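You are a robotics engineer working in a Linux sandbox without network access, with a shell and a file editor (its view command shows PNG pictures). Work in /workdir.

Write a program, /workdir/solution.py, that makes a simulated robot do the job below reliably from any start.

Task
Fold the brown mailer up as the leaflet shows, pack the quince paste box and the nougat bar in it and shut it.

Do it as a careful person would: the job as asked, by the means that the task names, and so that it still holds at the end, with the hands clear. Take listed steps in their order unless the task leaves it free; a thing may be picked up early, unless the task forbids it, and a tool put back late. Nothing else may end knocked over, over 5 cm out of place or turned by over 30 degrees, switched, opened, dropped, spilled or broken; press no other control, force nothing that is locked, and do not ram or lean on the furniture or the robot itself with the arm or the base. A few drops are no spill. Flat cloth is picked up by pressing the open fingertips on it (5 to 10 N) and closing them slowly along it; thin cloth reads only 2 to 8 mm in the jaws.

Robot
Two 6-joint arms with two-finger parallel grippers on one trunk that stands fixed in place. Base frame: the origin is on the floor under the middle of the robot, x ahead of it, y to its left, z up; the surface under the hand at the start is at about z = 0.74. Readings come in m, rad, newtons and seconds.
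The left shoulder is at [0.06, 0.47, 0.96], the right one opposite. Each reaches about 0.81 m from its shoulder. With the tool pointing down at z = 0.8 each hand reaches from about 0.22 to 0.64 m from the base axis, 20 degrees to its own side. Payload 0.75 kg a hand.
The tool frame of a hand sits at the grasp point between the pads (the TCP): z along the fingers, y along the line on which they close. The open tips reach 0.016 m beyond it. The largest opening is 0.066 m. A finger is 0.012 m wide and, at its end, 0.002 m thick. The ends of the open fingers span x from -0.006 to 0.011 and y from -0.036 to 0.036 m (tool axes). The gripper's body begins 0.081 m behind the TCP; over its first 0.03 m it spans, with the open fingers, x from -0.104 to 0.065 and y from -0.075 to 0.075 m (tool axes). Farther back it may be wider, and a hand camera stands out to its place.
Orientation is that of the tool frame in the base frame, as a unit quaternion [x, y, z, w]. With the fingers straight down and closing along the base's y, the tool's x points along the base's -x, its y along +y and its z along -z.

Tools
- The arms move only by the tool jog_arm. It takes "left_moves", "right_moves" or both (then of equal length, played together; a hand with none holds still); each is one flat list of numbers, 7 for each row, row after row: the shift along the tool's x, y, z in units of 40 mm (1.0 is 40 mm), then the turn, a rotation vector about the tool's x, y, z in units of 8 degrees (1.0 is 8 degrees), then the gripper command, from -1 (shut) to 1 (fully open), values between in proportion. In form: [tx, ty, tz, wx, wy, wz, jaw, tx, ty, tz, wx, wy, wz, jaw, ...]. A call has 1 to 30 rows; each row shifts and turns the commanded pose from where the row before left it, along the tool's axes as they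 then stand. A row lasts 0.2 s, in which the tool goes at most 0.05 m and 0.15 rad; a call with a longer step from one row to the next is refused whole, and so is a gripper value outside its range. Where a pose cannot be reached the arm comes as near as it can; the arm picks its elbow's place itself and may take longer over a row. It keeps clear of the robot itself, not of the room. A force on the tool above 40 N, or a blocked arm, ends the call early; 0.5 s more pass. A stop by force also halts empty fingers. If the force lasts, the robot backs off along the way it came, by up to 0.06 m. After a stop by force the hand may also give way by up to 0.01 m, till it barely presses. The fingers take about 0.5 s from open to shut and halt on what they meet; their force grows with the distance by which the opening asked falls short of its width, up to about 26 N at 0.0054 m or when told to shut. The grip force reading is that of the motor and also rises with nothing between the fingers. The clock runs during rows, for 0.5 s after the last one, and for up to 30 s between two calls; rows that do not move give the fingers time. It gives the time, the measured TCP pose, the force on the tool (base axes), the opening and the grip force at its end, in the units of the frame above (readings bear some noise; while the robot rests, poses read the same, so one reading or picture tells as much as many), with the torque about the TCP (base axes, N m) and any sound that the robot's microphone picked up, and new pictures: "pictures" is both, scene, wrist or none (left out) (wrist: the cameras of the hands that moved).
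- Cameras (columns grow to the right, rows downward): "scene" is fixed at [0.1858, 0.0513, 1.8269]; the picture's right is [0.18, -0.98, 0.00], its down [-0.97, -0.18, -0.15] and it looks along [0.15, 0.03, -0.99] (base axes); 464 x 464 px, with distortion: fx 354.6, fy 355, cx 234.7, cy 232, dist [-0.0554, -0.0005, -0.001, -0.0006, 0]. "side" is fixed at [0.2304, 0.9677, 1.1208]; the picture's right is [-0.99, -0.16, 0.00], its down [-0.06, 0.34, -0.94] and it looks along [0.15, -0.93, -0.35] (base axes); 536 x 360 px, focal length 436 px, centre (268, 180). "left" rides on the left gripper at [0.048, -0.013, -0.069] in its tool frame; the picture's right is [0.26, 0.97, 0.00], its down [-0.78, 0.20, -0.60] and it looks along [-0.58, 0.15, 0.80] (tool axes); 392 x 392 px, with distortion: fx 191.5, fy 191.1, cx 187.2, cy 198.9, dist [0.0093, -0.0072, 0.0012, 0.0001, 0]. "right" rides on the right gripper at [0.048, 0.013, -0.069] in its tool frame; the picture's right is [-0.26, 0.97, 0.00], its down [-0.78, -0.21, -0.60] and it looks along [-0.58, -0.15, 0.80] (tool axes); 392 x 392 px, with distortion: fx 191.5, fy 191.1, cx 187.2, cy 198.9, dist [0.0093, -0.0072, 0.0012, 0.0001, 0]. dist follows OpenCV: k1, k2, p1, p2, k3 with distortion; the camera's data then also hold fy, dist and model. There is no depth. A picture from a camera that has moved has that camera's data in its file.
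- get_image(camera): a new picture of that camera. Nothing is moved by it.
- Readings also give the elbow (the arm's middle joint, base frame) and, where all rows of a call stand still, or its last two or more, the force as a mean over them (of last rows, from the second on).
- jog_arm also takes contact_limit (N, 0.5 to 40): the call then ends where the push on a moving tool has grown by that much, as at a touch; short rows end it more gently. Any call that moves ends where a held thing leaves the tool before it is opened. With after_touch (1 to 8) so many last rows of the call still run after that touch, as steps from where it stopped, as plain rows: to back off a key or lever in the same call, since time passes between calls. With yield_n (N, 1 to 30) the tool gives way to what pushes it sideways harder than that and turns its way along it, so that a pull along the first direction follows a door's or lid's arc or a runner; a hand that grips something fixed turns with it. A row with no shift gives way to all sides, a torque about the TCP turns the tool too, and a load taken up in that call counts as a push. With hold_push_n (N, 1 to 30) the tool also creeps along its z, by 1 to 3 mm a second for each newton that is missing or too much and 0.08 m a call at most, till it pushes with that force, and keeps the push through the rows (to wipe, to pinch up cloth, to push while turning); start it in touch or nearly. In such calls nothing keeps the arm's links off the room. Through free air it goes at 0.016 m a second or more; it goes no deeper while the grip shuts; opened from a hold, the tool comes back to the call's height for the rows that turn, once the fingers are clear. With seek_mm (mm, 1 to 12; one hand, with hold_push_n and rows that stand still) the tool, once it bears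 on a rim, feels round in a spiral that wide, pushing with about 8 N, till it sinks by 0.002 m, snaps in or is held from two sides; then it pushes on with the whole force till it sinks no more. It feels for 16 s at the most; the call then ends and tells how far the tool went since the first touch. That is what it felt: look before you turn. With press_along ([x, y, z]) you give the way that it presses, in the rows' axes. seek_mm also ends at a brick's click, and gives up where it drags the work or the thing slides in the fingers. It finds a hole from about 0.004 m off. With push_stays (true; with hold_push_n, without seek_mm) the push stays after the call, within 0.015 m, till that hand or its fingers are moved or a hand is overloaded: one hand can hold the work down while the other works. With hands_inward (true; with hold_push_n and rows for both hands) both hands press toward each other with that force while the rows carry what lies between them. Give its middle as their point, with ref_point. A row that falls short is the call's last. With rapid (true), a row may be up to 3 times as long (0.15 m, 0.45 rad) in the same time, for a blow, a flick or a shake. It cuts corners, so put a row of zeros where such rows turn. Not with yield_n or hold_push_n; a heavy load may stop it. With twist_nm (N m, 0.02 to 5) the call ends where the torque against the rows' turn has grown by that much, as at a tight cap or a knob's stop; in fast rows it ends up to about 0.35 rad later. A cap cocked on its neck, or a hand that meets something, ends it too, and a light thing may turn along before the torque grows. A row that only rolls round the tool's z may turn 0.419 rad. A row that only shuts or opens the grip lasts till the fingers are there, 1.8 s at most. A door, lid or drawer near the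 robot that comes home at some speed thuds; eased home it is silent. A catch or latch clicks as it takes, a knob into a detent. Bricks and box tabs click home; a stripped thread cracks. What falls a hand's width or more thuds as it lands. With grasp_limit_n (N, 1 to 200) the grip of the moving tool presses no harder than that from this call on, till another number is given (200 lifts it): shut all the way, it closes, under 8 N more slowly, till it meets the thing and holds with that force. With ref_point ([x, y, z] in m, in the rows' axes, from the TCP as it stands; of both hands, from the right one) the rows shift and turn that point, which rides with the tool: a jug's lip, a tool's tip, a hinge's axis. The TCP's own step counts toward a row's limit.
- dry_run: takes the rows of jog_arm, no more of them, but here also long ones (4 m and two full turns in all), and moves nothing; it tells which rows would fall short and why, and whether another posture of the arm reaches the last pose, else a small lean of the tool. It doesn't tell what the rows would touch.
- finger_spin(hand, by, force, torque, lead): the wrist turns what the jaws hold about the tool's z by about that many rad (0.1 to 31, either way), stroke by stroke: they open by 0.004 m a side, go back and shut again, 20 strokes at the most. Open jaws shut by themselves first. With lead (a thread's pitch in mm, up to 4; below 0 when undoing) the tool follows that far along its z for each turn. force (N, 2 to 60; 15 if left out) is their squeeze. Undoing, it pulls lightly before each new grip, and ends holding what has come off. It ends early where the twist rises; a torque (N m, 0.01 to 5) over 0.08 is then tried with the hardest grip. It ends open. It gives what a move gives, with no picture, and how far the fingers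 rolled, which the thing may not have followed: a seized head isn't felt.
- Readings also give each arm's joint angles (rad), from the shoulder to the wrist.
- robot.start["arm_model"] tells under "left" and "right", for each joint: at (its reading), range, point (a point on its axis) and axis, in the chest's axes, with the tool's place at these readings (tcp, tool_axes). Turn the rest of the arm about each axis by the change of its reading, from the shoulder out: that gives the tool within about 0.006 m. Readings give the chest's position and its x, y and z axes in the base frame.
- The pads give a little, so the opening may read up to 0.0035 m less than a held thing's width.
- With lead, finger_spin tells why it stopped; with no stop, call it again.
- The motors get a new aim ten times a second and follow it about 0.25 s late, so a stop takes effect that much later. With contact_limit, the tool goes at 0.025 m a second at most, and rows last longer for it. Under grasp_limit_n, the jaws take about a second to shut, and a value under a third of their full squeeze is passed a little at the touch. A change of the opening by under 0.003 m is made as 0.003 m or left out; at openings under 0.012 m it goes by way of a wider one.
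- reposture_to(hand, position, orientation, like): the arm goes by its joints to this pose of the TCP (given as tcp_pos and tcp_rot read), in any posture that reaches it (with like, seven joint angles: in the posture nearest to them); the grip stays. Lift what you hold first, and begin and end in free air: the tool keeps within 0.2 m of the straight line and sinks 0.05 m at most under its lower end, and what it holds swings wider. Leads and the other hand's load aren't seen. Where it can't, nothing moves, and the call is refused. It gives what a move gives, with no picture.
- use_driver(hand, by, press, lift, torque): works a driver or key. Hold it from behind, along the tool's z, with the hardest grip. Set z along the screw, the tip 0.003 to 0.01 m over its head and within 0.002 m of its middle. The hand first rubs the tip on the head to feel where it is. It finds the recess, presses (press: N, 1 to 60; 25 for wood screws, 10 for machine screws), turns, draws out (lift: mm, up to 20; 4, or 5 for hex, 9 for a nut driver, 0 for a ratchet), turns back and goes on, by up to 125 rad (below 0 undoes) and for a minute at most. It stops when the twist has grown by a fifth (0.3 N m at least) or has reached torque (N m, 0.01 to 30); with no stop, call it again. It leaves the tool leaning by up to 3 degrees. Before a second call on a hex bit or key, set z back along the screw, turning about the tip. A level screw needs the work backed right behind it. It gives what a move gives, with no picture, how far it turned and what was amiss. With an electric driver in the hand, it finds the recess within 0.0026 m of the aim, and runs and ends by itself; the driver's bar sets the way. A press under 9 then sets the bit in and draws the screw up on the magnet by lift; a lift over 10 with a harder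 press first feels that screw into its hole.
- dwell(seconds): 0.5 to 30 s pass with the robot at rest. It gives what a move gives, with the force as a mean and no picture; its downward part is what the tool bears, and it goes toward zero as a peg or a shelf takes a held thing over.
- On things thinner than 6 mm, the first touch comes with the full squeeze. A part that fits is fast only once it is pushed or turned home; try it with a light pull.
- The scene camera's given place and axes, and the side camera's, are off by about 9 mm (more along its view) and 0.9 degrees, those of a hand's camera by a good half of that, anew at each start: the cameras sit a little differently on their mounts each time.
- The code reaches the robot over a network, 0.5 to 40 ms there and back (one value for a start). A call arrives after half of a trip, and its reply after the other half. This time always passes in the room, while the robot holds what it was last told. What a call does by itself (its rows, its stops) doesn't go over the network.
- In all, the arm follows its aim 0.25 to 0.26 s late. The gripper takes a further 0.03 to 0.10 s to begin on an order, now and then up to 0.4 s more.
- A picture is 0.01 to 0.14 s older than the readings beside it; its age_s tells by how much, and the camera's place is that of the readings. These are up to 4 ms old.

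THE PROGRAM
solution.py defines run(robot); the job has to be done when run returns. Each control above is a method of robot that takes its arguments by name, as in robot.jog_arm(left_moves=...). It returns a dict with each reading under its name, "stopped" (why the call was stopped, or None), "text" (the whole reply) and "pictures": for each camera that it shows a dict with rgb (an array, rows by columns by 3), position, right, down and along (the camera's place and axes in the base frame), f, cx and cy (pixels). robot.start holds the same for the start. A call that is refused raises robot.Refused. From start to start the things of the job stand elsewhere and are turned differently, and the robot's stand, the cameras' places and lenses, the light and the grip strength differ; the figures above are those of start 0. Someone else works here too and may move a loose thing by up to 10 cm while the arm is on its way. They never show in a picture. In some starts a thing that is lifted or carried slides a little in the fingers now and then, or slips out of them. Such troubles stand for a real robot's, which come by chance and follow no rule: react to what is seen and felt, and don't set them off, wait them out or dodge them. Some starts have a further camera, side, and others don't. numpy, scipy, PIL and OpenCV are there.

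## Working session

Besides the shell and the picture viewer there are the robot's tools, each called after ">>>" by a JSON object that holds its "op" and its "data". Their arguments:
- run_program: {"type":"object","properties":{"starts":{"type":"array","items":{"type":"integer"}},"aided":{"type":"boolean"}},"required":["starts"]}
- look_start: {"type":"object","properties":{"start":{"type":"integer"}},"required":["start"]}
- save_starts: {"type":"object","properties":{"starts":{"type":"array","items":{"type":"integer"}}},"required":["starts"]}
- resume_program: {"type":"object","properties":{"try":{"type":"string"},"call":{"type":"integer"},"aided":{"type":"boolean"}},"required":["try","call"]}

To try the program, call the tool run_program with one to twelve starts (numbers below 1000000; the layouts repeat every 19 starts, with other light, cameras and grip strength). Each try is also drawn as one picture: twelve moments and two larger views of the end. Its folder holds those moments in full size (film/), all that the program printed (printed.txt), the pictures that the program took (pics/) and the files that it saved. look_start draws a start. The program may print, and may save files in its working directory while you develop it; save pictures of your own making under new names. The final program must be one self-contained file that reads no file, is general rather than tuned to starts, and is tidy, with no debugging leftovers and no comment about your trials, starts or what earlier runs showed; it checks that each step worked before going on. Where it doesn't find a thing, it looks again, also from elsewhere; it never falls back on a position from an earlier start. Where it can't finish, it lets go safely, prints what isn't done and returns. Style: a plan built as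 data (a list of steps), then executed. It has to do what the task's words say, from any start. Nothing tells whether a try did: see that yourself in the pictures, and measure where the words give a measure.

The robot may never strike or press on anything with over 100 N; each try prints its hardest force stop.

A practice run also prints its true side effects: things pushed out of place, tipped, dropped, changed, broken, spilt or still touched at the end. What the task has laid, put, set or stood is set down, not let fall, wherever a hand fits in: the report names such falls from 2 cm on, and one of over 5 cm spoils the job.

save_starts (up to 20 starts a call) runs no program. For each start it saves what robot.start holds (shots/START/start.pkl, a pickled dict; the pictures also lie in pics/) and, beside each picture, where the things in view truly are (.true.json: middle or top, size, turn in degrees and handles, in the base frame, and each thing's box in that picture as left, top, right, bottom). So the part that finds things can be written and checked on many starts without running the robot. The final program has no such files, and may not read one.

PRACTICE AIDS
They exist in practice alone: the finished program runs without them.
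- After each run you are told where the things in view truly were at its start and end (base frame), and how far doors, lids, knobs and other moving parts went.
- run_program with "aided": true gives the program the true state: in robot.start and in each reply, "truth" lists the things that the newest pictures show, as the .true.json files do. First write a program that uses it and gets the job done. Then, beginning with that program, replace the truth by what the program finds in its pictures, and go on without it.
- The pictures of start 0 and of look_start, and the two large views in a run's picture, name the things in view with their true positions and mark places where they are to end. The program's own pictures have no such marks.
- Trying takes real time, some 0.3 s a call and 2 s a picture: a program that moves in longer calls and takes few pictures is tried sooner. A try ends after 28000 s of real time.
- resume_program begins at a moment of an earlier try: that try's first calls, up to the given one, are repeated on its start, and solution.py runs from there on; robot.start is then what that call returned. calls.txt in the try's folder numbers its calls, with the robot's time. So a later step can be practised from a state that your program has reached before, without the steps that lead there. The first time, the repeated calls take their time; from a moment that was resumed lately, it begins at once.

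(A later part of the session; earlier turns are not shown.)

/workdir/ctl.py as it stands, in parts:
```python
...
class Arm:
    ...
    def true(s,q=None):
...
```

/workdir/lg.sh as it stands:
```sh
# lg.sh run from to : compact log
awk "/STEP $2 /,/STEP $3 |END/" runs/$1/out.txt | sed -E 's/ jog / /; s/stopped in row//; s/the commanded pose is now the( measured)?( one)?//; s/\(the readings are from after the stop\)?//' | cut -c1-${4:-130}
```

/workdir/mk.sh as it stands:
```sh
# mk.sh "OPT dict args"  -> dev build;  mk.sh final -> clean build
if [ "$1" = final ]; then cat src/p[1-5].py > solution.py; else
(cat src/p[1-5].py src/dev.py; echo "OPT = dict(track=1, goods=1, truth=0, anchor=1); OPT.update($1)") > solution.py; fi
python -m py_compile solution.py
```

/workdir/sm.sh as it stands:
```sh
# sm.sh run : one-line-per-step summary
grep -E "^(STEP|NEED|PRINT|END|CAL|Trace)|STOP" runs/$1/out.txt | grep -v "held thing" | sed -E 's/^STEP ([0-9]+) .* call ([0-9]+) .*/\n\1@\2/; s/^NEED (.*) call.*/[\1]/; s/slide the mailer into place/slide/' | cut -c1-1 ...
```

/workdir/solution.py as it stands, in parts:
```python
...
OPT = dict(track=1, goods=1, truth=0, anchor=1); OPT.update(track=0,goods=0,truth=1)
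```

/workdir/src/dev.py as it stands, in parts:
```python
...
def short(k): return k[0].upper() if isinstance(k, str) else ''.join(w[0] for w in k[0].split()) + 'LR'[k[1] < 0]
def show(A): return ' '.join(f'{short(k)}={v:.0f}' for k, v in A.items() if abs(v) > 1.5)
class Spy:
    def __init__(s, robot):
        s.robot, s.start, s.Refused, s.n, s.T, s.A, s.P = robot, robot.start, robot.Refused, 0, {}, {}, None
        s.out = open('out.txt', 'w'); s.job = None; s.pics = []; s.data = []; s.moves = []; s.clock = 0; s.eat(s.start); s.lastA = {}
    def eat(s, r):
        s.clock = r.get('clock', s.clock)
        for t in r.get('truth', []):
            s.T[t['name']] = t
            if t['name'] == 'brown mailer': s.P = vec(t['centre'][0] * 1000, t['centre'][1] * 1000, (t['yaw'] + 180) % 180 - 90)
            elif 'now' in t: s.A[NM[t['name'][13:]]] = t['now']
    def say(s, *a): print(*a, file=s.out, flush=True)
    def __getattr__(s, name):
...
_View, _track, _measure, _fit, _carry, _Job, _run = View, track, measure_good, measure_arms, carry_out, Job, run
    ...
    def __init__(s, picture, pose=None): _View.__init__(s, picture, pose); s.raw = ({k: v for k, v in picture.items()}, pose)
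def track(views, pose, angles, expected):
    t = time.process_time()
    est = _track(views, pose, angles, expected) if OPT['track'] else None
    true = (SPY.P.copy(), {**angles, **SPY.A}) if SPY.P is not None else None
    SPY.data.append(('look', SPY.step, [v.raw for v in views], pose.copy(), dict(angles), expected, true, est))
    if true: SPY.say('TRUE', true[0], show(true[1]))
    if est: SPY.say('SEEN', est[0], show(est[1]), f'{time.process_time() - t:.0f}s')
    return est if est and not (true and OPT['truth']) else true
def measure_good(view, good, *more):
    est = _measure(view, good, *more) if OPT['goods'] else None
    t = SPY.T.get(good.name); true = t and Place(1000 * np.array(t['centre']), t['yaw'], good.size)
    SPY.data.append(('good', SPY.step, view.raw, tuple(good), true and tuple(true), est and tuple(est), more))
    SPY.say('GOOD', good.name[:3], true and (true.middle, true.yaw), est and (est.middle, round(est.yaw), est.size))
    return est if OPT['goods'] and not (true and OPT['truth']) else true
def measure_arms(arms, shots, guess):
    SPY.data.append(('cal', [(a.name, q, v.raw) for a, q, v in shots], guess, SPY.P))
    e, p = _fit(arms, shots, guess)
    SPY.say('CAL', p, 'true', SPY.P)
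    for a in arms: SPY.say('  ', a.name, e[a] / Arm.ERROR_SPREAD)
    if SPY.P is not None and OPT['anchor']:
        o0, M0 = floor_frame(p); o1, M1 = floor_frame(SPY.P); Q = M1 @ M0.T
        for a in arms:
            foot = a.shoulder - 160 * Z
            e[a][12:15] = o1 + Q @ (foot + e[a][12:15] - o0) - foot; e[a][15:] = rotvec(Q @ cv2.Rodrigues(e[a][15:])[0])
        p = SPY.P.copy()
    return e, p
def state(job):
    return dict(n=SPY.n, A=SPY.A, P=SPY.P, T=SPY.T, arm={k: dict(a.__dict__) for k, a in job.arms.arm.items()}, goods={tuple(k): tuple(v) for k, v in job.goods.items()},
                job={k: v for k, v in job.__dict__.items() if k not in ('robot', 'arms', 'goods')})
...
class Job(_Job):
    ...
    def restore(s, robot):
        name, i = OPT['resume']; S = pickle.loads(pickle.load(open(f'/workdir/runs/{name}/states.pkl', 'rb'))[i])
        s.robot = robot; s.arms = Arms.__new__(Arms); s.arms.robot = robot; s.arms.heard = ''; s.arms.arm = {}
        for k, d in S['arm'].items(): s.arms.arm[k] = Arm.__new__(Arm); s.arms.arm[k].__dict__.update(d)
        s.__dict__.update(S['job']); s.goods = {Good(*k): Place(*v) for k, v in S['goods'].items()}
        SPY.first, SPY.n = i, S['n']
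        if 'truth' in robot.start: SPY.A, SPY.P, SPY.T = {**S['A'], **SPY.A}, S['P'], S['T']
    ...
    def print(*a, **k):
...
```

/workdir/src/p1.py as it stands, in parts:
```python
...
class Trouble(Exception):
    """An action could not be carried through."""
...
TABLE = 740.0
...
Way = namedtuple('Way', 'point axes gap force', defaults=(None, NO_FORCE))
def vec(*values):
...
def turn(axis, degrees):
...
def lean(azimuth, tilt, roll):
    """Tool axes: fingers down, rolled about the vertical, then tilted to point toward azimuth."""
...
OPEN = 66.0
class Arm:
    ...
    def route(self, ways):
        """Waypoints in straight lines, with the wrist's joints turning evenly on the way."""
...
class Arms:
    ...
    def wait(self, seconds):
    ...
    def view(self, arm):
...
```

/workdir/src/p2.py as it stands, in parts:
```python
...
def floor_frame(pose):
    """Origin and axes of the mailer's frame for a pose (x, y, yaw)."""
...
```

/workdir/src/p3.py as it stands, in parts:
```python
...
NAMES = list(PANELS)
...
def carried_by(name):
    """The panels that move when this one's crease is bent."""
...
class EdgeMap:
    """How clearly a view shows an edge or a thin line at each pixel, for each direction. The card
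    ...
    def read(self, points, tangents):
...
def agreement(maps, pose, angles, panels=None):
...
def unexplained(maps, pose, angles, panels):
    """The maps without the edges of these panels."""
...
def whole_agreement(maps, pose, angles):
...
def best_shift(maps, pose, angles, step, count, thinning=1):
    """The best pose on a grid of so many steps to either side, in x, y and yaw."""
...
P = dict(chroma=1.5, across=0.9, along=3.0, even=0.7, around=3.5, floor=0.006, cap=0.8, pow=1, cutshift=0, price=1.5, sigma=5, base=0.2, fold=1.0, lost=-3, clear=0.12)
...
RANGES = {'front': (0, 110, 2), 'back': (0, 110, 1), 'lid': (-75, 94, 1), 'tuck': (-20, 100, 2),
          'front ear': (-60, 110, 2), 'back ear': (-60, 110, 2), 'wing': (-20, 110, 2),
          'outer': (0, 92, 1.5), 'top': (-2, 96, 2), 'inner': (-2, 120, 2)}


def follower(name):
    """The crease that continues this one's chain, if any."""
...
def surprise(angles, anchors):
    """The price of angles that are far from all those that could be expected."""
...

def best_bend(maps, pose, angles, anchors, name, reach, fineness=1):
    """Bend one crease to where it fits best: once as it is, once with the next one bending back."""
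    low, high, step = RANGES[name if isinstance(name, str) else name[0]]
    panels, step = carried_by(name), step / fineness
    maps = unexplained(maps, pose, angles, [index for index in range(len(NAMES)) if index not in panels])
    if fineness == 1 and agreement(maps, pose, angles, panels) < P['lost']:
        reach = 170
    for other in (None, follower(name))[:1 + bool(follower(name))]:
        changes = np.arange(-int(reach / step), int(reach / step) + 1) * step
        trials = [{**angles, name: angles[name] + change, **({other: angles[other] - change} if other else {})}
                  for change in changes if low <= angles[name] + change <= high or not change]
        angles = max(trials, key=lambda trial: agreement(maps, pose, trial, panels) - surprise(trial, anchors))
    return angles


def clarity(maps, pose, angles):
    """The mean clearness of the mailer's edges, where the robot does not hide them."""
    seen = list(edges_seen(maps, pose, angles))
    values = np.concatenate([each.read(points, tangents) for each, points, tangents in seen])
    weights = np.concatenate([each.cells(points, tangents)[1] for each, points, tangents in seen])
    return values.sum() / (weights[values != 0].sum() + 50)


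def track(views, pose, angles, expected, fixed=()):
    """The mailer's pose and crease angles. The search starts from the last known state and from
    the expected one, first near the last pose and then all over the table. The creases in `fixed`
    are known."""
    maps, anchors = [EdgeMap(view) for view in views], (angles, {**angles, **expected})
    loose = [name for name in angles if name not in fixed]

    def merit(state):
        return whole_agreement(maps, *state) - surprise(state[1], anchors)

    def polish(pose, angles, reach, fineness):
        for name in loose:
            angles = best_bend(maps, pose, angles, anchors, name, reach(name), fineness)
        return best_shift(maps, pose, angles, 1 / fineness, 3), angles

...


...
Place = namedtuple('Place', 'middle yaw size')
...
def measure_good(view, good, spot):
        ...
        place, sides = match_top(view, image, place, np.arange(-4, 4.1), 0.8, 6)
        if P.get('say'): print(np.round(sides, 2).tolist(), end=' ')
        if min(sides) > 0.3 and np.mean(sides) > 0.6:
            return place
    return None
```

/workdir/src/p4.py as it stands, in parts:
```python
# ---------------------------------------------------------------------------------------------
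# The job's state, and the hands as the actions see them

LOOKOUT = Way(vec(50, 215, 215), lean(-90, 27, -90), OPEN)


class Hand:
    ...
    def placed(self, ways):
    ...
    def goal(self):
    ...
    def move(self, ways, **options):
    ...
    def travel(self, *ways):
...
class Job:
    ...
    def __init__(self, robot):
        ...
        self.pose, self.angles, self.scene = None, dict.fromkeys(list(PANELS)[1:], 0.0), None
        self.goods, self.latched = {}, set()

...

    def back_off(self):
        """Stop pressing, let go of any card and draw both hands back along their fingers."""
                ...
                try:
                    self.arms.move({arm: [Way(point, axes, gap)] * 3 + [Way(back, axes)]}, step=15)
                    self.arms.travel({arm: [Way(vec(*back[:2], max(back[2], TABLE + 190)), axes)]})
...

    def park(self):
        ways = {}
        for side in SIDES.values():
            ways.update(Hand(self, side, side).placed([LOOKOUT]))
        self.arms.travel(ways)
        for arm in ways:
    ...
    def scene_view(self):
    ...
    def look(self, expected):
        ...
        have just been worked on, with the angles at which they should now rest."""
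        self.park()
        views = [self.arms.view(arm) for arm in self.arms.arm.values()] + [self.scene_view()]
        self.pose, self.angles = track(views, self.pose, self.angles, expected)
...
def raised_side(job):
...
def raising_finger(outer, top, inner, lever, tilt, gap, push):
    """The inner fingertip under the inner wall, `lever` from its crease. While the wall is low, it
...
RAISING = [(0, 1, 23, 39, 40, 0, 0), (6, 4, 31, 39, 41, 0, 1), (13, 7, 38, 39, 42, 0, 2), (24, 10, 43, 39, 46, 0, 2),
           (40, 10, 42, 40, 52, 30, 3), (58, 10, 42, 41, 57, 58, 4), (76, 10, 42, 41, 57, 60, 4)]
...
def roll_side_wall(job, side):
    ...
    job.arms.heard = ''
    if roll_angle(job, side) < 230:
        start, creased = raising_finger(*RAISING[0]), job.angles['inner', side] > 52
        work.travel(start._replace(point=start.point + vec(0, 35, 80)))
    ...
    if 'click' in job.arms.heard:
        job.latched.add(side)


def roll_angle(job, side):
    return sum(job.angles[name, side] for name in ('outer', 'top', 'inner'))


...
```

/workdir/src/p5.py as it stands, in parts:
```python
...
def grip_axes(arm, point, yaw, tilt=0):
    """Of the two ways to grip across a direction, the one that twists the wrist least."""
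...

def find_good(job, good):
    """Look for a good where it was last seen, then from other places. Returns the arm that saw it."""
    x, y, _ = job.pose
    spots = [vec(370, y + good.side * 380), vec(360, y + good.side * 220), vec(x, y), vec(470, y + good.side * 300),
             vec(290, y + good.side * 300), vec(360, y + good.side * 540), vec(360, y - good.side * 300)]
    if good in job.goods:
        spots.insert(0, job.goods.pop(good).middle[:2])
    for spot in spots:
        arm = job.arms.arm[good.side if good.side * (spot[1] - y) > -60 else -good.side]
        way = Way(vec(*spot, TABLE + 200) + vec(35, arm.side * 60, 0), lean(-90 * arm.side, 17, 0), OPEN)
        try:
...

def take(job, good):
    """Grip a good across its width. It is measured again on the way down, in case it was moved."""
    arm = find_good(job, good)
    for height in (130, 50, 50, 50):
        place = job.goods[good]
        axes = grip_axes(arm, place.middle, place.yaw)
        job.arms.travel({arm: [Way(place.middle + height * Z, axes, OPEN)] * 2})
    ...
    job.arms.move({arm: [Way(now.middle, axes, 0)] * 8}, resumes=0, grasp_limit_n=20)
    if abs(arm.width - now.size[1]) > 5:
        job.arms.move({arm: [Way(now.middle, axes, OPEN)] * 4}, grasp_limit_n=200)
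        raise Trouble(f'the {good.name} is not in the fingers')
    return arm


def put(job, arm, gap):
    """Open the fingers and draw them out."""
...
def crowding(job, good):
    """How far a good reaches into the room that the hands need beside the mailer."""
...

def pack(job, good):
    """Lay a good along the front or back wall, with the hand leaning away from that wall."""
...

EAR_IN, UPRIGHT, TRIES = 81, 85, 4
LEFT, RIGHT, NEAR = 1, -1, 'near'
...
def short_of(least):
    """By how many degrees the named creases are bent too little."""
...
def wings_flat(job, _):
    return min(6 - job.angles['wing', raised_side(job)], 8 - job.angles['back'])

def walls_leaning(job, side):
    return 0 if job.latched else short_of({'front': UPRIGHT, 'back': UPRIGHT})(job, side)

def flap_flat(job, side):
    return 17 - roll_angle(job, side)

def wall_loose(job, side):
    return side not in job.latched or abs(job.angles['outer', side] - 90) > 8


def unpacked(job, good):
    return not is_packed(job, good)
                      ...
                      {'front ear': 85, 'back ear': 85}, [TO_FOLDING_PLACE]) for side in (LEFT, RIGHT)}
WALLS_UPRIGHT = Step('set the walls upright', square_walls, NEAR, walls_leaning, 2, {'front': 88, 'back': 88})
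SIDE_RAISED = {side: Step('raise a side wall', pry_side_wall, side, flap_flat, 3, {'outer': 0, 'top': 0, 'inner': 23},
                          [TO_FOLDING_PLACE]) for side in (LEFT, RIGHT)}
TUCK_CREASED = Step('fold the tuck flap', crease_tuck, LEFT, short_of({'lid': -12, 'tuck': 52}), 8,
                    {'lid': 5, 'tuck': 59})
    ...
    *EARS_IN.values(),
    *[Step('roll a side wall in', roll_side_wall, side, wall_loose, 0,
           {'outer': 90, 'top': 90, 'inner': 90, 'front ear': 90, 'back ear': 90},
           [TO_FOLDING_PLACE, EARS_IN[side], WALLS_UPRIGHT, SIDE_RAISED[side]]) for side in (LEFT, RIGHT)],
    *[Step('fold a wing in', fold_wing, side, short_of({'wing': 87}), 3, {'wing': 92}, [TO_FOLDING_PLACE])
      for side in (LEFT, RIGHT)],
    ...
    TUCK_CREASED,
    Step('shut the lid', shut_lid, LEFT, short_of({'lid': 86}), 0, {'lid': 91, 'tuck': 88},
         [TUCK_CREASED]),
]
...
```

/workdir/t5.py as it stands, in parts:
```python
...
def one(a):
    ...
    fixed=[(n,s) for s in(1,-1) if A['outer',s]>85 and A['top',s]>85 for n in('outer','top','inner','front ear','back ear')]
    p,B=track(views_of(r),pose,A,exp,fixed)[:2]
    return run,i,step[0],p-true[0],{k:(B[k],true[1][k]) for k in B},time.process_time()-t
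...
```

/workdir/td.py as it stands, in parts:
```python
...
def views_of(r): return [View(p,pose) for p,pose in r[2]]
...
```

```bash
cd /workdir && export OMP_NUM_THREADS=1 && python - <<'E'
s=open('src/p3.py').read()
s=s.replace("        if P.get('say'): print(np.round(sides, 2).tolist(), end=' ')\n","").replace("np.mean(sides) > 0.6:","np.mean(sides) > 0.74:")
a=s.index('def best_bend('); b=s.index('def clarity(')
s=s[:a]+'''def best_bend(maps, pose, angles, anchors, name, reach, fineness=1):
    """Bend one crease to where it fits best: once as it is, once with the next one bending back.
    With no reach it stays as it is, unless its panels are missing there and plainly seen elsewhere."""
    low, high, step = RANGES[name if isinstance(name, str) else name[0]]
    panels, step, best = carried_by(name), step / fineness, angles
    maps = unexplained(maps, pose, angles, [index for index in range(len(NAMES)) if index not in panels])
    if not reach and agreement(maps, pose, angles, panels) > -3:
        return angles
    count = int((reach or FULL_RANGE) / step)
    for other in (None, follower(name))[:1 + bool(follower(name))]:
        trials = [{**best, name: best[name] + change, **({other: best[other] - change} if other else {})}
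                  for change in np.arange(-count, count + 1) * step if low <= best[name] + change <= high or not change]
        best = max(trials, key=lambda trial: agreement(maps, pose, trial, panels) - surprise(trial, anchors))
    return best if reach or agreement(maps, pose, best, panels) > 12 else angles


'''+s[b:]
s=s.replace("'outer': (0, 92, 1.5), 'top': (-2, 96, 2), 'inner': (-2, 120, 2)}\n","'outer': (0, 92, 1.5), 'top': (-2, 96, 2), 'inner': (-2, 120, 2)}\nFULL_RANGE = 170\n")
a=s.index('def track('); b=s.index('# ------',a)
s=s[:a]+'''def track(views, pose, angles, expected, settled):
    """The mailer's pose and crease angles, or None. The search starts from the last known state
    and from the expected one, first near the last pose and then farther off. The creases in
    `settled` have had no reason to change."""
    maps, anchors = [EdgeMap(view) for view in views], (angles, {**angles, **expected})
    loose = [name for name in angles if name in expected or name not in settled]

    def merit(state):
        return whole_agreement(maps, *state) - surprise(state[1], anchors)

    def polish(pose, angles, reaches, fineness=1):
        for name in sorted(reaches, key=NAMES.index):
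            angles = best_bend(maps, pose, angles, anchors, name, reaches[name], fineness)
        return best_shift(maps, pose, angles, 1 / fineness, 3), angles

    for far in (False, True):
        states = []
        for start in anchors[:1 + bool(expected)]:
            place = best_shift(maps[-1:], pose, start, 5, 40, 6) if far else pose
            place = best_shift(maps, best_shift(maps, place, start, 2.5, 8, 3), start, 1, 2)
            states.append(polish(place, start, dict.fromkeys(expected, FULL_RANGE)))
        state = polish(*max(states, key=merit), dict.fromkeys(loose, 16))
        state = polish(*state, dict.fromkeys(angles, 0))
        for _ in range(2):
            state = polish(*state, dict.fromkeys(loose, 2), 2)
        if clarity(maps, *state) > P['clear']:
            return state
    return None


'''+s[b:]
open('src/p3.py','w').write(s)

s=open('src/p4.py').read()
s=s.replace("LOOKOUT = Way(vec(50, 215, 215), lean(-90, 27, -90), OPEN)","LOOKOUT = Way(vec(50, 215, 215), lean(-90, 27, -90), OPEN)\nFAR_LOOKOUT = Way(vec(20, 300, 260), lean(-90, 35, -90), OPEN)")
s=s.replace("self.goods, self.latched = {}, set()","self.goods, self.clicked = {}, set()")
s=s.replace('''    def back_off(self):''','''    def roll(self, side):
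        """How far the three creases of a side wall are bent in all."""
        return sum(self.angles[name, side] for name in ('outer', 'top', 'inner'))

    def standing(self, side):
        """Whether a side wall stays rolled in, which it does only with its tabs in their slots."""
        return self.angles['outer', side] > 80 and self.roll(side) > 250

    def back_off(self):''')
s=s.replace('''                    self.arms.move({arm: [Way(point, axes, gap)] * 3 + [Way(back, axes)]}, step=15)''','''                    self.arms.move({arm: [Way(point, axes, gap)] * 3 + [Way(back, axes)]}, step=15, grasp_limit_n=200)''')
s=s.replace("def park(self):","def park(self, lookout=LOOKOUT):").replace(".placed([LOOKOUT]))\n        self.arms.travel",".placed([lookout]))\n        self.arms.travel")
a=s.index("        self.park()\n        views = [self.arms.view(arm)"); b=s.index('\n\n# ---',a)
s=s[:a]+'''        settled = [name for name, angle in self.angles.items()
                   if angle == 0 or name[0] in ('outer', 'top', 'inner', 'front ear', 'back ear') and self.standing(name[1])]
        for lookout in (LOOKOUT, FAR_LOOKOUT):
            self.park(lookout)
            views = [self.arms.view(arm) for arm in self.arms.arm.values()] + [self.scene_view()]
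            state = track(views, self.pose, self.angles, expected, settled)
            if state:
                self.pose, self.angles = state
                return
        raise Trouble('the mailer is nowhere to be seen')
'''+s[b:]
s=s.replace('''    if roll_angle(job, side) < 230:
        start, creased = raising_finger(*RAISING[0]), job.angles['inner', side] > 52''','''    if job.roll(side) < 230:
        start, creased = raising_finger(*RAISING[0]), job.roll(side) > 110''')
s=s.replace('''        job.latched.add(side)


def roll_angle(job, side):
    return sum(job.angles[name, side] for name in ('outer', 'top', 'inner'))
''','''        job.clicked.add(side)
''')
open('src/p4.py','w').write(s)

s=open('src/p5.py').read()
a=s.index('def pack('); b=s.index('# ------',a)
s=s[:a]+'''def footprint(job, good):
    """Where a good lies in the mailer's frame, and how far it reaches from there in x and y."""
    (middle, yaw, size), (origin, frame) = job.goods[good], floor_frame(job.pose)
    return (middle - origin) @ frame, abs(turn(Z, yaw - job.pose[2])) @ size / 2


def is_packed(job, good):
    return good in job.goods and (abs(footprint(job, good)[0]) < (42, 45, 48)).all()


def free_slot(job, good):
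    """Where to release a good: along the front or back wall, or else on top of the other one.
    Returns the place in the mailer's frame, and the tilt that leans the hand away from the wall."""
    _, width, height = job.goods[good].size
    others = [footprint(job, other) for other in job.goods if other != good and is_packed(job, other)]
    for end in (1, -1):
        if all(abs(end * good.slot - middle[0]) > half[0] + width / 2 - 2 for middle, half in others):
            return vec(end * good.slot, 0, 12 + height / 2), end * good.tilt
    middle, half = others[0]
    return vec(np.clip(middle[0], -15, 15), 0, middle[2] + half[2] + 5 + height / 2), 0


def pack(job, good):
    """Carry a good over the side wall and lay it in. If that fails, it goes back where it was."""
    if good in job.goods:
        find_good(job, good)
    if is_packed(job, good):
        return
    arm = take(job, good)
    (point, axes), size = arm.goal, job.goods[good].size
    (origin, frame), (slot, tilt) = floor_frame(job.pose), free_slot(job, good)
    slot, height = origin + frame @ slot, max(point[2] + 25, TABLE + 110)
    lifted = Way(vec(*point[:2], height), axes)
    try:
        laid = frame @ grip_axes(arm, slot, 90, tilt)
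        job.arms.move({arm: [lifted]}, step=20, resumes=0)
        job.arms.move({arm: arm.route([Way(origin + frame @ vec(-10, arm.side * 160, 115), laid),
                                       Way(slot - 85 * laid[:, 2], laid)])}, step=25, resumes=0)
        if not holds(arm, size):
            raise Trouble(f'the {good.name} has slipped out of the fingers')
        job.arms.move({arm: [Way(slot, laid)]}, step=12, resumes=0)
    except Trouble:
        job.arms.wait(1)
        if holds(arm, size):
            job.arms.travel({arm: [Way(vec(*arm.goal[0][:2], height), arm.goal[1]), lifted]})
            job.arms.move({arm: [Way(point + Z, axes)]}, step=12)
        else:
            job.goods[good] = job.goods[good]._replace(middle=arm.goal[0])
        raise
    put(job, arm, size[1] + 6)
    job.goods[good] = Place(slot, job.pose[2] + 90, size)
    find_good(job, good)


'''+s[b:]
s=s.replace('''    if good in job.goods:
        find_good(job, good)
    if is_packed(job, good):
        return
    arm = take(job, good)''','''    arm = find_good(job, good)
    if is_packed(job, good):
        return
    take(job, arm, good)''')
s=s.replace('''def take(job, good):
    """Grip a good across its width. It is measured again on the way down, in case it was moved."""
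    arm = find_good(job, good)
''','''def holds(arm, size):
    return abs(arm.width - size[1]) < 5


def take(job, arm, good):
    """Grip a good across its width. It is measured again on the way down, in case it was moved."""
''')
s=s.replace('''    if abs(arm.width - now.size[1]) > 5:
        job.arms.move({arm: [Way(now.middle, axes, OPEN)] * 4}, grasp_limit_n=200)
        raise Trouble(f'the {good.name} is not in the fingers')
    return arm
''','''    if not holds(arm, now.size):
        put(job, arm, OPEN)
        raise Trouble(f'the {good.name} is not in the fingers')
''')
s=s.replace('''    find_good(job, good)
    if crowding(job, good) > 0:
        arm = take(job, good)
''','''    arm = find_good(job, good)
    if crowding(job, good) > 0:
        take(job, arm, good)
''')
s=s.replace("EAR_IN, UPRIGHT, TRIES = 81, 85, 4","EAR_IN, UPRIGHT, TRIES = 77, 85, 4")
s=s.replace("min(6 - job.angles['wing', raised_side(job)]","min(7 - job.angles['wing', raised_side(job)]")
s=s.replace("return 0 if job.latched else short_of","return 0 if job.standing(LEFT) or job.standing(RIGHT) else short_of")
s=s.replace("17 - roll_angle(job, side)","17 - job.roll(side)")
s=s.replace("return side not in job.latched or abs(job.angles['outer', side] - 90) > 8","return (side not in job.clicked) + 2 * (not job.standing(side))")
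s=s.replace('''def unpacked(''','''def lid_ajar(job, _):
    return 175 - job.angles['back'] - job.angles['lid']


def unpacked(''')
s=s.replace("walls_leaning, 2,","walls_leaning, 6,").replace("flap_flat, 3, {'outer': 0, 'top': 0, 'inner': 23}","flap_flat, 3, {'inner': 23}")
s=s.replace("wall_loose, 0,","wall_loose, 1,").replace("short_of({'wing': 87}), 3,","short_of({'wing': 87}), 7,").replace("'tuck': 52}), 8,","'tuck': 50}), 8,")
s=s.replace("short_of({'lid': 86}), 0, {'lid': 91, 'tuck': 88},\n         [TUCK_CREASED]),","lid_ajar, 0, {'lid': 91, 'tuck': 88}, [TUCK_CREASED]),")
open('src/p5.py','w').write(s)

s=open('src/dev.py').read()
s=s.replace("def track(views, pose, angles, expected):","def track(views, pose, angles, expected, settled):").replace("_track(views, pose, angles, expected)","_track(views, pose, angles, expected, settled)")
s=s.replace("    return est if est and not (true and OPT['truth']) else true","    return true if true and OPT['truth'] else est")
open('src/dev.py','w').write(s)
s=open('t5.py').read()
s=s.replace("    p,B=track(views_of(r),pose,A,exp,fixed)[:2]","    fixed+=[k for k,v in A.items() if abs(v)<1.5]; A={k:(0 if abs(v)<1.5 else v) for k,v in A.items()}\n    if any(k[0]=='inner' and v==23 for k,v in exp.items()): exp={k:v for k,v in exp.items() if k[0]=='inner'}\n    p,B=track(views_of(r),pose,A,exp,fixed) or (true[0]+99,A)")
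open('t5.py','w').write(s)
E
time python t5.py 056_start5,056_start11,053_start14,048_start3,047_start2,045_start1
```

```text
056_start5 11 s5 [-0.5 -1.5 -0.4] B=91/95
056_start5 12 s6 [ 0.5 -1.  -0.8] feL=91/86
056_start5 13 s7 [ 1.  -0.5 -0.8] feL=92/86 beL=93/87 beR=92/87
056_start5 14 s8 [ 0.  -0.5 -0.8] feL=90/85 feR=90/85 beR=91/87
056_start5 15 s8 [0.5 1.  0. ] feL=93/85 beL=91/87
056_start5 16 s8 [ 1.5 -0.5 -0.4] feR=89/85 beR=92/87
056_start5 17 s9 [-0.5 -1.5  0. ] feR=90/85 beR=93/87
056_start5 18 s9 [ 0.  -1.5 -0.2] feR=85/90
056_start11 4 s3 [-0.5  2.   0.2]
056_start11 6 s3 [-1.5  1.5  0. ] wL=13/10
056_start11 9 s4 [-2.   1.  -0.4] feL=-32/-28
056_start11 11 s5 [-1.   2.  -0.2] B=90/97 beL=1/-45
056_start11 12 s6 [-1.   1.5  0. ] wL=13/10
056_start11 13 s6 [-1.   1.  -0.2] feL=91/85
056_start11 14 s7 [-1.   1.5 -0.2] feL=90/85 beL=93/88 feR=89/86 beR=92/87
056_start11 15 s8 [-1.   1.5  0. ] feL=90/85 beL=92/88
056_start11 16 s8 [-0.5  1.  -0.4] feL=89/85 beL=92/88 feR=90/86
056_start11 17 s8 [ 0.   1.5 -0.6] feL=83/90
056_start11 18 s9 [-1.   1.  -0.4] feR=89/85
056_start11 19 s9 [-1.   0.5 -0.2] feR=89/85 beR=91/87
056_start11 24 s13 [-1.   1.5  0. ] wR=92/88
056_start11 25 s14 [-2.5  1.   0.2] wR=93/88
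056_start11 26 s15 [-1.5  1.  -0.6] wR=93/87
056_start11 27 s15 [-2.   0.  -0.2]
053_start14 0 s9 [-1.  -2.  -0.1] feR=90/85 beR=92/86
053_start14 2 s9 [-1.  -2.   0.2] tR=3/59 iR=97/40
053_start14 3 s9 [-1.5 -2.5  0.4] beR=82/86
053_start14 7 s12 [ 0.  -0.5 -0.2] wL=95/91
053_start14 10 s14 [-1.5 -0.5  0. ] wL=95/91
053_start14 12 s15 [-2.  -0.5  0.4] T=50/47
053_start14 13 s15 [99. 99. 99.] tR=92/82 iR=87/97
048_start3 7 s4 [0.5 0.5 0.6] wL=14/10
048_start3 8 s4 [0. 1. 0.] feL=-36/-31 feR=-35/-31
048_start3 9 s5 [-0.5  0.5  0.2] feL=-36/-31
048_start3 10 s6 [-0.5  1.   1. ] feL=-36/-31
048_start3 11 s6 [-0.5  1.   0.6] feL=91/85 beL=94/89
048_start3 12 s7 [-1.   0.5  0.6] feL=89/84 beL=93/89 feR=90/86
048_start3 13 s8 [-1.   0.5  0.6] beL=93/89
048_start3 15 s8 [0.  0.  0.8] feL=80/86 tL=4/58 iL=85/28
048_start3 17 s8 [-1.  -0.5  0.8] feL=81/85 feR=91/84
048_start3 18 s8 [-0.5 -1.   0.8] feR=90/84 beR=88/84
047_start2 0 s14 [ 0.  -0.5 -0.6] beR=84/80
047_start2 1 s15 [-1.  -1.   0.2] feR=80/76 beR=85/80 wR=14/10
047_start2 2 s16 [-1.5 -1.5  0.6] feR=86/78 wR=14/10 oR=15/8 tR=13/-0 iR=28/53
047_start2 3 s16 [ 0.  -1.  -0.2] feR=85/79 beR=85/80 oR=14/10
047_start2 4 s16 [ 0.5 -1.5 -0.2] feR=84/79 beR=84/79 wR=14/10
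047_start2 5 s16 [-0.5 -1.  -0.2] feR=83/79 beR=84/80
045_start1 8 s8 [0.  0.  0.8] wL=15/11
107 pose mean [0.5 0.8 1. ] sd [9.6 9.6 9.5] t 8.2 29.6
w 1.0±1.6  B 0.0±0.7  F 0.3±0.6  fe 0.0±2.7  L 0.9±1.0  be 0.0±0.0  i 0.0±0.1  o 0.0±0.0  t 0.0±0.1  T -0.3±1.5
real	7m30.847s
user	14m26.717s
sys	0m14.804s
```

```bash
cd /workdir && python - <<'E'
s=open('src/dev.py').read()
a=s.index("    if SPY.P is not None and OPT['anchor']:"); b=s.index("    return e, p")
s=s[:a]+'''    if SPY.P is not None and SPY.off is None:
        SPY.off = (SPY.P.copy(), p.copy()); SPY.P = p.copy()
'''+s[b:]
s=s.replace("s.clock = 0; s.eat(s.start)","s.clock = 0; s.off = None; s.eat(s.start)")
s=s.replace("s.P = vec(t['centre'][0] * 1000, t['centre'][1] * 1000, (t['yaw'] + 180) % 180 - 90)","s.P = s.mine(vec(t['centre'][0] * 1000, t['centre'][1] * 1000, (t['yaw'] + 180) % 180 - 90))")
s=s.replace("    def say(s, *a)","""    def mine(s, p):
        if s.off is None: return p
        a, b = s.off
        return b + turn(Z, b[2] - a[2]) @ (p - a)
    def say(s, *a)""")
s=s.replace("Place(1000 * np.array(t['centre']), t['yaw'], good.size)","Place(vec(*SPY.mine(1000 * np.array(t['centre']))[:2], 1000 * t['centre'][2]), t['yaw'], good.size)")
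s=s.replace("return dict(n=SPY.n,","return dict(off=SPY.off, n=SPY.n,").replace("SPY.first, SPY.n = i, S['n']","SPY.first, SPY.n, SPY.off = i, S['n'], S.get('off')")
s=s.replace("    if true: SPY.say('TRUE', true[0], show(true[1]))\n    if est: SPY.say('SEEN', est[0], show(est[1]), f'{time.process_time() - t:.0f}s')","""    if est: SPY.say('SEEN', est[0], show(est[1]), f'{time.process_time() - t:.0f}s')
    else: SPY.say('LOST')
    if true and est:
        bad = [f'{short(k)}={v:.0f}/{true[1][k]:.0f}' for k, v in est[1].items() if abs(v - true[1][k]) > (9 if 'ear' in k[0] else 4.5)]
        if bad or abs(est[0] - true[0]).max() > 2.9: SPY.say('DIFF', est[0] - true[0], *bad)""")
open('src/dev.py','w').write(s)
E
sed -i 's/\^(STEP|NEED|PRINT|END|CAL|Trace)/^(STEP|NEED|PRINT|END|CAL|Trace|DIFF|LOST)/' sm.sh
sh mk.sh "track=1,goods=1,truth=0"
```

```text
(no output)
```

>>> {"op": "run_program", "data": {"starts": [4,6], "aided": true}}

```text
start 4: the program ran to its end; ended at 503 s after 216 calls; force stops 0; side effects: none; picture: runs/057_start4/film.png
truly, at the start (base frame, m): brown mailer middle [0.348, 0.12, 0.741], turned -90.0 degrees; quince paste box middle [0.422, -0.29, 0.749], turned -168.0 degrees; brown mailer inside top [0.352, 0.12, 0.743], turned -90.0 degrees; nougat bar middle [0.378, 0.492, 0.749], turned -165.0 degrees; brown mailer right wall top middle [0.348, -0.04, 0.741], turned to 0.0 degrees (shut 90.0, open 0.0); brown mailer right outer wall middle [0.348, -0.005, 0.741], turned to -0.0 degrees (shut 90.0, open 0.0); brown mailer right inner wall middle [0.348, -0.074, 0.741], turned to 0.0 degrees (shut 90.0, open 0.0); brown mailer right back ear middle [0.435, 0.005, 0.741], turned to 0.0 degrees (shut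 90.0, open 0.0); brown mailer right front ear middle [0.261, 0.005, 0.741], turned to -0.0 degrees (shut 90.0, open 0.0); brown mailer back wall middle [0.436, 0.12, 0.741], turned to -0.0 degrees (shut 90.0, open 0.0); brown mailer right lid wing middle [0.523, 0.015, 0.741], turned to 0.0 degrees (shut 90.0, open 0.0); brown mailer front wall middle [0.26, 0.12, 0.741], turned to 0.0 degrees (shut 90.0, open 0.0); brown mailer left inner wall middle [0.348, 0.314, 0.741], turned to 0.0 degrees (shut 90.0, open 0.0); brown mailer lid middle [0.522, 0.12, 0.741], turned to -0.0 degrees (shut 90.0, open 0.0); brown mailer left wall top middle [0.348, 0.28, 0.741], turned to 0.0 degrees (shut 90.0, open 0.0); brown mailer left back ear middle [0.435, 0.235, 0.741], turned to 0.0 degrees (shut 90.0, open 0.0)
truly, at the end (base frame, m): brown mailer middle [0.348, 0.12, 0.741], turned -90.0 degrees; quince paste box middle [0.422, -0.29, 0.749], turned -168.0 degrees; brown mailer inside top [0.352, 0.12, 0.743], turned -90.0 degrees; nougat bar middle [0.378, 0.492, 0.749], turned -165.0 degrees; brown mailer left inner wall middle [0.348, 0.314, 0.741], turned to 0.0 degrees (shut 90.0, open 0.0); brown mailer right inner wall middle [0.348, -0.074, 0.741], turned to 0.0 degrees (shut 90.0, open 0.0); brown mailer left wall top middle [0.348, 0.28, 0.741], turned to 0.0 degrees (shut 90.0, open 0.0); brown mailer right wall top middle [0.348, -0.04, 0.741], turned to 0.0 degrees (shut 90.0, open 0.0); brown mailer left outer wall middle [0.348, 0.245, 0.741], turned to -0.0 degrees (shut 90.0, open 0.0); brown mailer left back ear middle [0.435, 0.235, 0.741], turned to 0.0 degrees (shut 90.0, open 0.0); brown mailer right outer wall middle [0.348, -0.005, 0.741],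 turned to -0.0 degrees (shut 90.0, open 0.0); brown mailer right back ear middle [0.435, 0.005, 0.741], turned to 0.0 degrees (shut 90.0, open 0.0); brown mailer left lid wing middle [0.523, 0.225, 0.741], turned to 0.0 degrees (shut 90.0, open 0.0); brown mailer left front ear middle [0.261, 0.235, 0.741], turned to -0.0 degrees (shut 90.0, open 0.0); brown mailer right lid wing middle [0.523, 0.015, 0.741], turned to 0.0 degrees (shut 90.0, open 0.0); brown mailer right front ear middle [0.261, 0.005, 0.741], turned to -0.0 degrees (shut 90.0, open 0.0)
truly, parts that move: brown mailer right wall top turns from 90 (shut) to 0 (open) degrees: 0 at the start, 0 to 0 on the way, 0 at the end; brown mailer right outer wall turns from 90 (shut) to 0 (open) degrees: -0 at the start, -0 to -0 on the way, -0 at the end; brown mailer right inner wall turns from 90 (shut) to 0 (open) degrees: 0 at the start, 0 to 0 on the way, 0 at the end; brown mailer right back ear turns from 90 (shut) to 0 (open) degrees: 0 at the start, 0 to 0 on the way, 0 at the end; brown mailer right front ear turns from 90 (shut) to 0 (open) degrees: -0 at the start, -0 to -0 on the way, -0 at the end; brown mailer back wall turns from 90 (shut) to 0 (open) degrees: -0 at the start, -0 to -0 on the way, -0 at the end; brown mailer right lid wing turns from 90 (shut) to 0 (open) degrees: 0 at the start, 0 to 0 on the way, 0 at the end; brown mailer front wall turns from 90 (shut) to 0 (open) degrees: 0 at the start, 0 to 0 on the way, 0 at the end
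find the flat mailer: the blank is no longer where it was
find the flat mailer: the blank is no longer where it was
find the flat mailer: the blank is no longer where it was
find the flat mailer: the blank is no longer where it was
Stopped: 4 attempts to find the flat mailer have failed. Not done: find the flat mailer; make room beside the mailer; make room beside the mailer; lift the back wall; fold the front wall up; fold the back wall up; fold the ears in; fold the ears in; roll a side wall in; roll a side wall in; fold a wing in; fold a wing in; pack the quince paste box; pack the nougat bar; fold the tuck flap; shut the lid

start 6: the program ran to its end; ended at 1446 s after 582 calls; force stops 0; side effects: none; picture: runs/057_start6/film.png
truly, at the start (base frame, m): brown mailer middle [0.348, -0.03, 0.741], turned -90.0 degrees; quince paste box middle [0.405, -0.404, 0.749], turned -90.0 degrees; brown mailer inside top [0.352, -0.03, 0.743], turned -90.0 degrees; nougat bar middle [0.367, 0.348, 0.749], turned -102.0 degrees; brown mailer right inner wall middle [0.348, -0.224, 0.741], turned to 0.0 degrees (shut 90.0, open 0.0); brown mailer right wall top middle [0.348, -0.19, 0.741], turned to 0.0 degrees (shut 90.0, open 0.0); brown mailer right back ear middle [0.435, -0.145, 0.741], turned to 0.0 degrees (shut 90.0, open 0.0); brown mailer right outer wall middle [0.348, -0.155, 0.741], turned to -0.0 degrees (shut 90.0, open 0.0); brown mailer right lid wing middle [0.523, -0.135, 0.741], turned to 0.0 degrees (shut 90.0, open 0.0); brown mailer right front ear middle [0.261, -0.145, 0.741], turned to -0.0 degrees (shut 90.0, open 0.0); brown mailer back wall middle [0.436, -0.03, 0.741], turned to -0.0 degrees (shut 90.0, open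 0.0); brown mailer left wall top middle [0.348, 0.13, 0.741], turned to 0.0 degrees (shut 90.0, open 0.0); brown mailer left inner wall middle [0.348, 0.164, 0.741], turned to 0.0 degrees (shut 90.0, open 0.0); brown mailer left outer wall middle [0.348, 0.095, 0.741], turned to -0.0 degrees (shut 90.0, open 0.0); brown mailer left front ear middle [0.261, 0.085, 0.741], turned to -0.0 degrees (shut 90.0, open 0.0); brown mailer lid middle [0.522, -0.03, 0.741], turned to -0.0 degrees (shut 90.0, open 0.0)
truly, at the end (base frame, m): brown mailer middle [0.396, 0.026, 0.741], turned -88.0 degrees; quince paste box middle [0.421, 0.026, 0.752], turned -88.0 degrees; brown mailer inside top [0.4, 0.026, 0.743], turned -88.0 degrees; nougat bar middle [0.368, 0.027, 0.752], turned -88.0 degrees; brown mailer left lid wing middle [0.389, 0.107, 0.816], turned to 91.0 degrees (shut 90.0, open 0.0); brown mailer left wall top middle [0.392, 0.116, 0.805], turned to 89.7 degrees (shut 90.0, open 0.0); brown mailer right lid wing middle [0.396, -0.057, 0.816], turned to 88.2 degrees (shut 90.0, open 0.0); brown mailer right wall top middle [0.4, -0.064, 0.805], turned to 89.8 degrees (shut 90.0, open 0.0); brown mailer left outer wall middle [0.392, 0.119, 0.773], turned to 89.6 degrees (shut 90.0, open 0.0); brown mailer left back ear middle [0.423, 0.117, 0.771], turned to 89.5 degrees (shut 90.0, open 0.0); brown mailer left inner wall middle [0.392, 0.112, 0.774], turned to 89.6 degrees (shut 90.0, open 0.0); brown mailer left front ear middle [0.361, 0.115, 0.771], turned to 89.5 degrees (shut 90.0, open 0.0); brown mailer right outer wall middle [0.4, -0.068, 0.773], turned to 89.6 degrees (shut 90.0, open 0.0); brown mailer right front ear middle [0.369, -0.065, 0.771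], turned to 89.5 degrees (shut 90.0, open 0.0); brown mailer right inner wall middle [0.4, -0.06, 0.774], turned to 89.5 degrees (shut 90.0, open 0.0); brown mailer right back ear middle [0.431, -0.063, 0.771], turned to 89.5 degrees (shut 90.0, open 0.0)
truly, parts that move: brown mailer right inner wall turns from 90 (shut) to 0 (open) degrees: 0 at the start, 0 to 111.2 on the way, 89.5 at the end; brown mailer right wall top turns from 90 (shut) to 0 (open) degrees: 0 at the start, -0.3 to 99.2 on the way, 89.8 at the end; brown mailer right back ear turns from 90 (shut) to 0 (open) degrees: 0 at the start, -78.8 to 142.9 on the way, 89.5 at the end; brown mailer right outer wall turns from 90 (shut) to 0 (open) degrees: -0 at the start, -0.1 to 90.5 on the way, 89.6 at the end; brown mailer right lid wing turns from 90 (shut) to 0 (open) degrees: 0 at the start, 0 to 155.2 on the way, 88.2 at the end; brown mailer right front ear turns from 90 (shut) to 0 (open) degrees: -0 at the start, -42.4 to 141.8 on the way, 89.5 at the end; brown mailer back wall turns from 90 (shut) to 0 (open) degrees: -0 at the start, -0.1 to 162.8 on the way, 91 at the end; brown mailer left wall top turns from 90 (shut) to 0 (open) degrees: 0 at the start, -0.5 to 98.9 on the way, 89.7 at the end
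Stopped: the mailer is nowhere to be seen. Not done: shut the lid
```

```bash
cd /workdir && sh sm.sh 057_start4 | cut -c1-600; sh sm.sh 057_start6; sh lg.sh 057_start6 14 16 | grep -v " rep " | tail -42
```

```text
 0@0 CAL [351.1 115.8  -0.5] true [348. 120.   0.] PRINT find the flat mailer: the blank is no longer where it was CAL [351.3 115.9  -0.5] true [351.1 115.8  -0.5] PRINT find the flat mailer: the blank is no longer where it was CAL [350.9 115.7  -0.5] true [351.1 115.8  -0.5] PRINT find the flat mailer: the blank is no longer where it was CAL [350.9 115.7  -0.5] true [351.1 115.8  -0.5] PRINT find the flat mailer: the blank is no longer where it was PRINT Stopped: 4 attempts to find the flat mailer have failed. Not done: find the flat mailer; make room beside the mailer; make room beside the m
 0@0 CAL [347.7 -29.7  -0.3] true [348. -30.   0.]  1@56  2@64  3@72 [slide] [raise a wing]  4@125 [slide] [raise the front wall]  5@171  6@193 [slide]  7@228  8@251 [set the walls upright] [raise a side wall]  9@353 [raise a side wall]  10@421  11@444 DIFF [ 0.3 -1.2  0.6] T=-6/0  12@468 [slide] DIFF [-0.9 -2.2  0. ] T=-4/0 DIFF [-0.4 -2.2  0. ] wR=92/87  13@502 DIFF [ 0.1 -1.2  0. ] wR=92/87  14@524  15@544 LOST LOST PRINT Stopped: the mailer is nowhere to be seen. Not done: shut the lid END 582 1446.5 278.871768618 
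  532 1305s L[-1,61,158] e[-6.8,-2.2,-1.2] F6 w2 dP[2, 1, -1] | L=16 T=95
  533 1315s dwe dP[2, 1, -1] | 
  534 1318s L[-50,62,118] e[-2.0,-1.0,-0.7] F5 w2 dP[1, 2, 0] | L=43 T=84
  535 1324s dwe dP[1, 2, 0] | 
  536 1328s L[4,62,185] e[-2.0,-1.3,-0.5] F5 w2 dP[1, 2, 0] | L=8 T=62
  537 1331s L[4,170,184] e[-1.6,-0.2,-1.1] F5 w22 dP[1, 2, 0] | T=56
  538 1333s R[-15,-125,118] e[-0.3,-0.2,-3.6] F6 w30 dP[1, 2, 0] | 
  539 1338s L[49,215,214] e[-0.9,0.0,-0.5] F7 w66 R[51,-215,214] e[1.1,0.3,-0.8] F6 w66 dP[1, 2, 0] | 
SEEN [366.5  19.5  -4.6] F=91 B=90 L=9 T=56 feL=91 beL=90 wL=92 oL=91 tL=89 iL=89 feR=90 beR=90 wR=90 oR=92 tR=86 iR=90 6s
STEP 15 shut the lid call 544 t=1339
  545 1348s R[-15,-126,119] e[-0.1,-0.8,-0.6] F3 w30 | 
  546 1349s R[-15,-99,83] e[0.4,-0.3,1.4] F5 w30 | 
  547 1351s R[-21,-95,54] e[-5.7,-4.8,-17.3] F2 w30 dP[1, 3, 0] | 
  548 1352s L[38,161,226] e[-0.3,0.7,-1.7] F5 w45 dP[1, 3, 0] | 
  549 1354s L[49,-28,216] e[-0.0,1.8,-1.7] F9 w45 dP[1, 3, 0] | 
  550 1355s L[49,-31,195] e[0.2,-0.6,-2.6] F3 w45 dP[1, 3, 0] | 
  551 1358s L[3,-30,172] e[-0.9,0.4,2.2] F10 w45 dP[1, 3, 0] | L=23 T=60
  552 1360s L[-12,-30,152] e[-0.0,0.4,1.6] F8 w45 dP[1, 3, 0] | L=32 T=72
  553 1361s L[-16,-29,134] e[1.0,0.8,1.0] F7 w45 dP[4, 3, 1] | L=40 T=84
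  554 1362s L[-13,-28,123] e[3.2,1.6,2.8] F6 w45 dP[15, 6, 4] | L=48 T=80
  555 1364s L[-11,-29,110] e[3.6,1.2,-1.1] F5 w45 dP[23, 7, 5] | L=56 T=77
  556 1365s L[-10,-26,106] e[9.2,4.2,4.1] F5 w45 dP[28, 8, 6] | L=60 T=75
  557 1366s L[-14,-28,99] e[9.1,2.3,5.2] F6 w45 dP[28, 8, 6] | L=64
  558 1367s L[-20,-27,95] e[7.4,2.5,7.3] F6 w45 dP[28, 8, 6] | L=66 T=71
  559 1368s L[-23,-28,91] e[7.4,2.4,7.1] F4 w45 dP[29, 8, 7] | 
  560 1370s L[-30,-28,76] e[-1.8,1.6,-4.8] F7 w52 dP[29, 8, 7] | L=78 T=56
  561 1371s L[-37,-28,72] e[-1.5,2.2,-5.1] F5 w61 dP[29, 8, 6] | L=84
  562 1372s L[-38,-28,71] e[1.3,1.9,-1.8] F11 w64 dP[29, 8, 7] | L=86 T=46
  563 1373s L[-38,-28,71] e[1.9,1.7,2.2] F19 w63 dP[29, 8, 7] | T=40
  564 1386s dwe dP[29, 7, 7] | F=91 T=36
  565 1390s L[-41,71,170] e[-0.8,0.9,1.0] F3 w64 dP[29, 7, 6] | L=55 T=45
  566 1391s R[-16,-125,119] e[-0.9,-0.0,-2.2] F6 w30 dP[29, 7, 6] | 
  567 1395s L[50,214,215] e[0.1,-1.3,0.3] F6 w64 R[49,-215,216] e[-0.6,0.1,1.4] F6 w66 dP[29, 7, 6] | 
LOST
  573 1421s L[21,299,260] e[0.7,-0.8,-0.0] F6 w64 R[20,-300,260] e[0.0,0.5,0.2] F6 w66 dP[29, 7, 6] | 
LOST
  579 1444s L[17,301,262] e[-2.6,0.6,1.9] F2 w64 dP[29, 7, 6] | 
  580 1444s L[17,301,262] e[-2.6,0.6,1.9] F3 w64 dP[29, 7, 6] | 
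  581 1446s R[18,-301,261] e[-2.2,-0.6,0.7] F2 w66 dP[29, 7, 6] | 
  582 1446s R[18,-301,261] e[-2.1,-0.6,0.6] F2 w66 dP[29, 7, 6] | 
PRINT Stopped: the mailer is nowhere to be seen. Not done: shut the lid
END 582 1446.5 278.871768618
```

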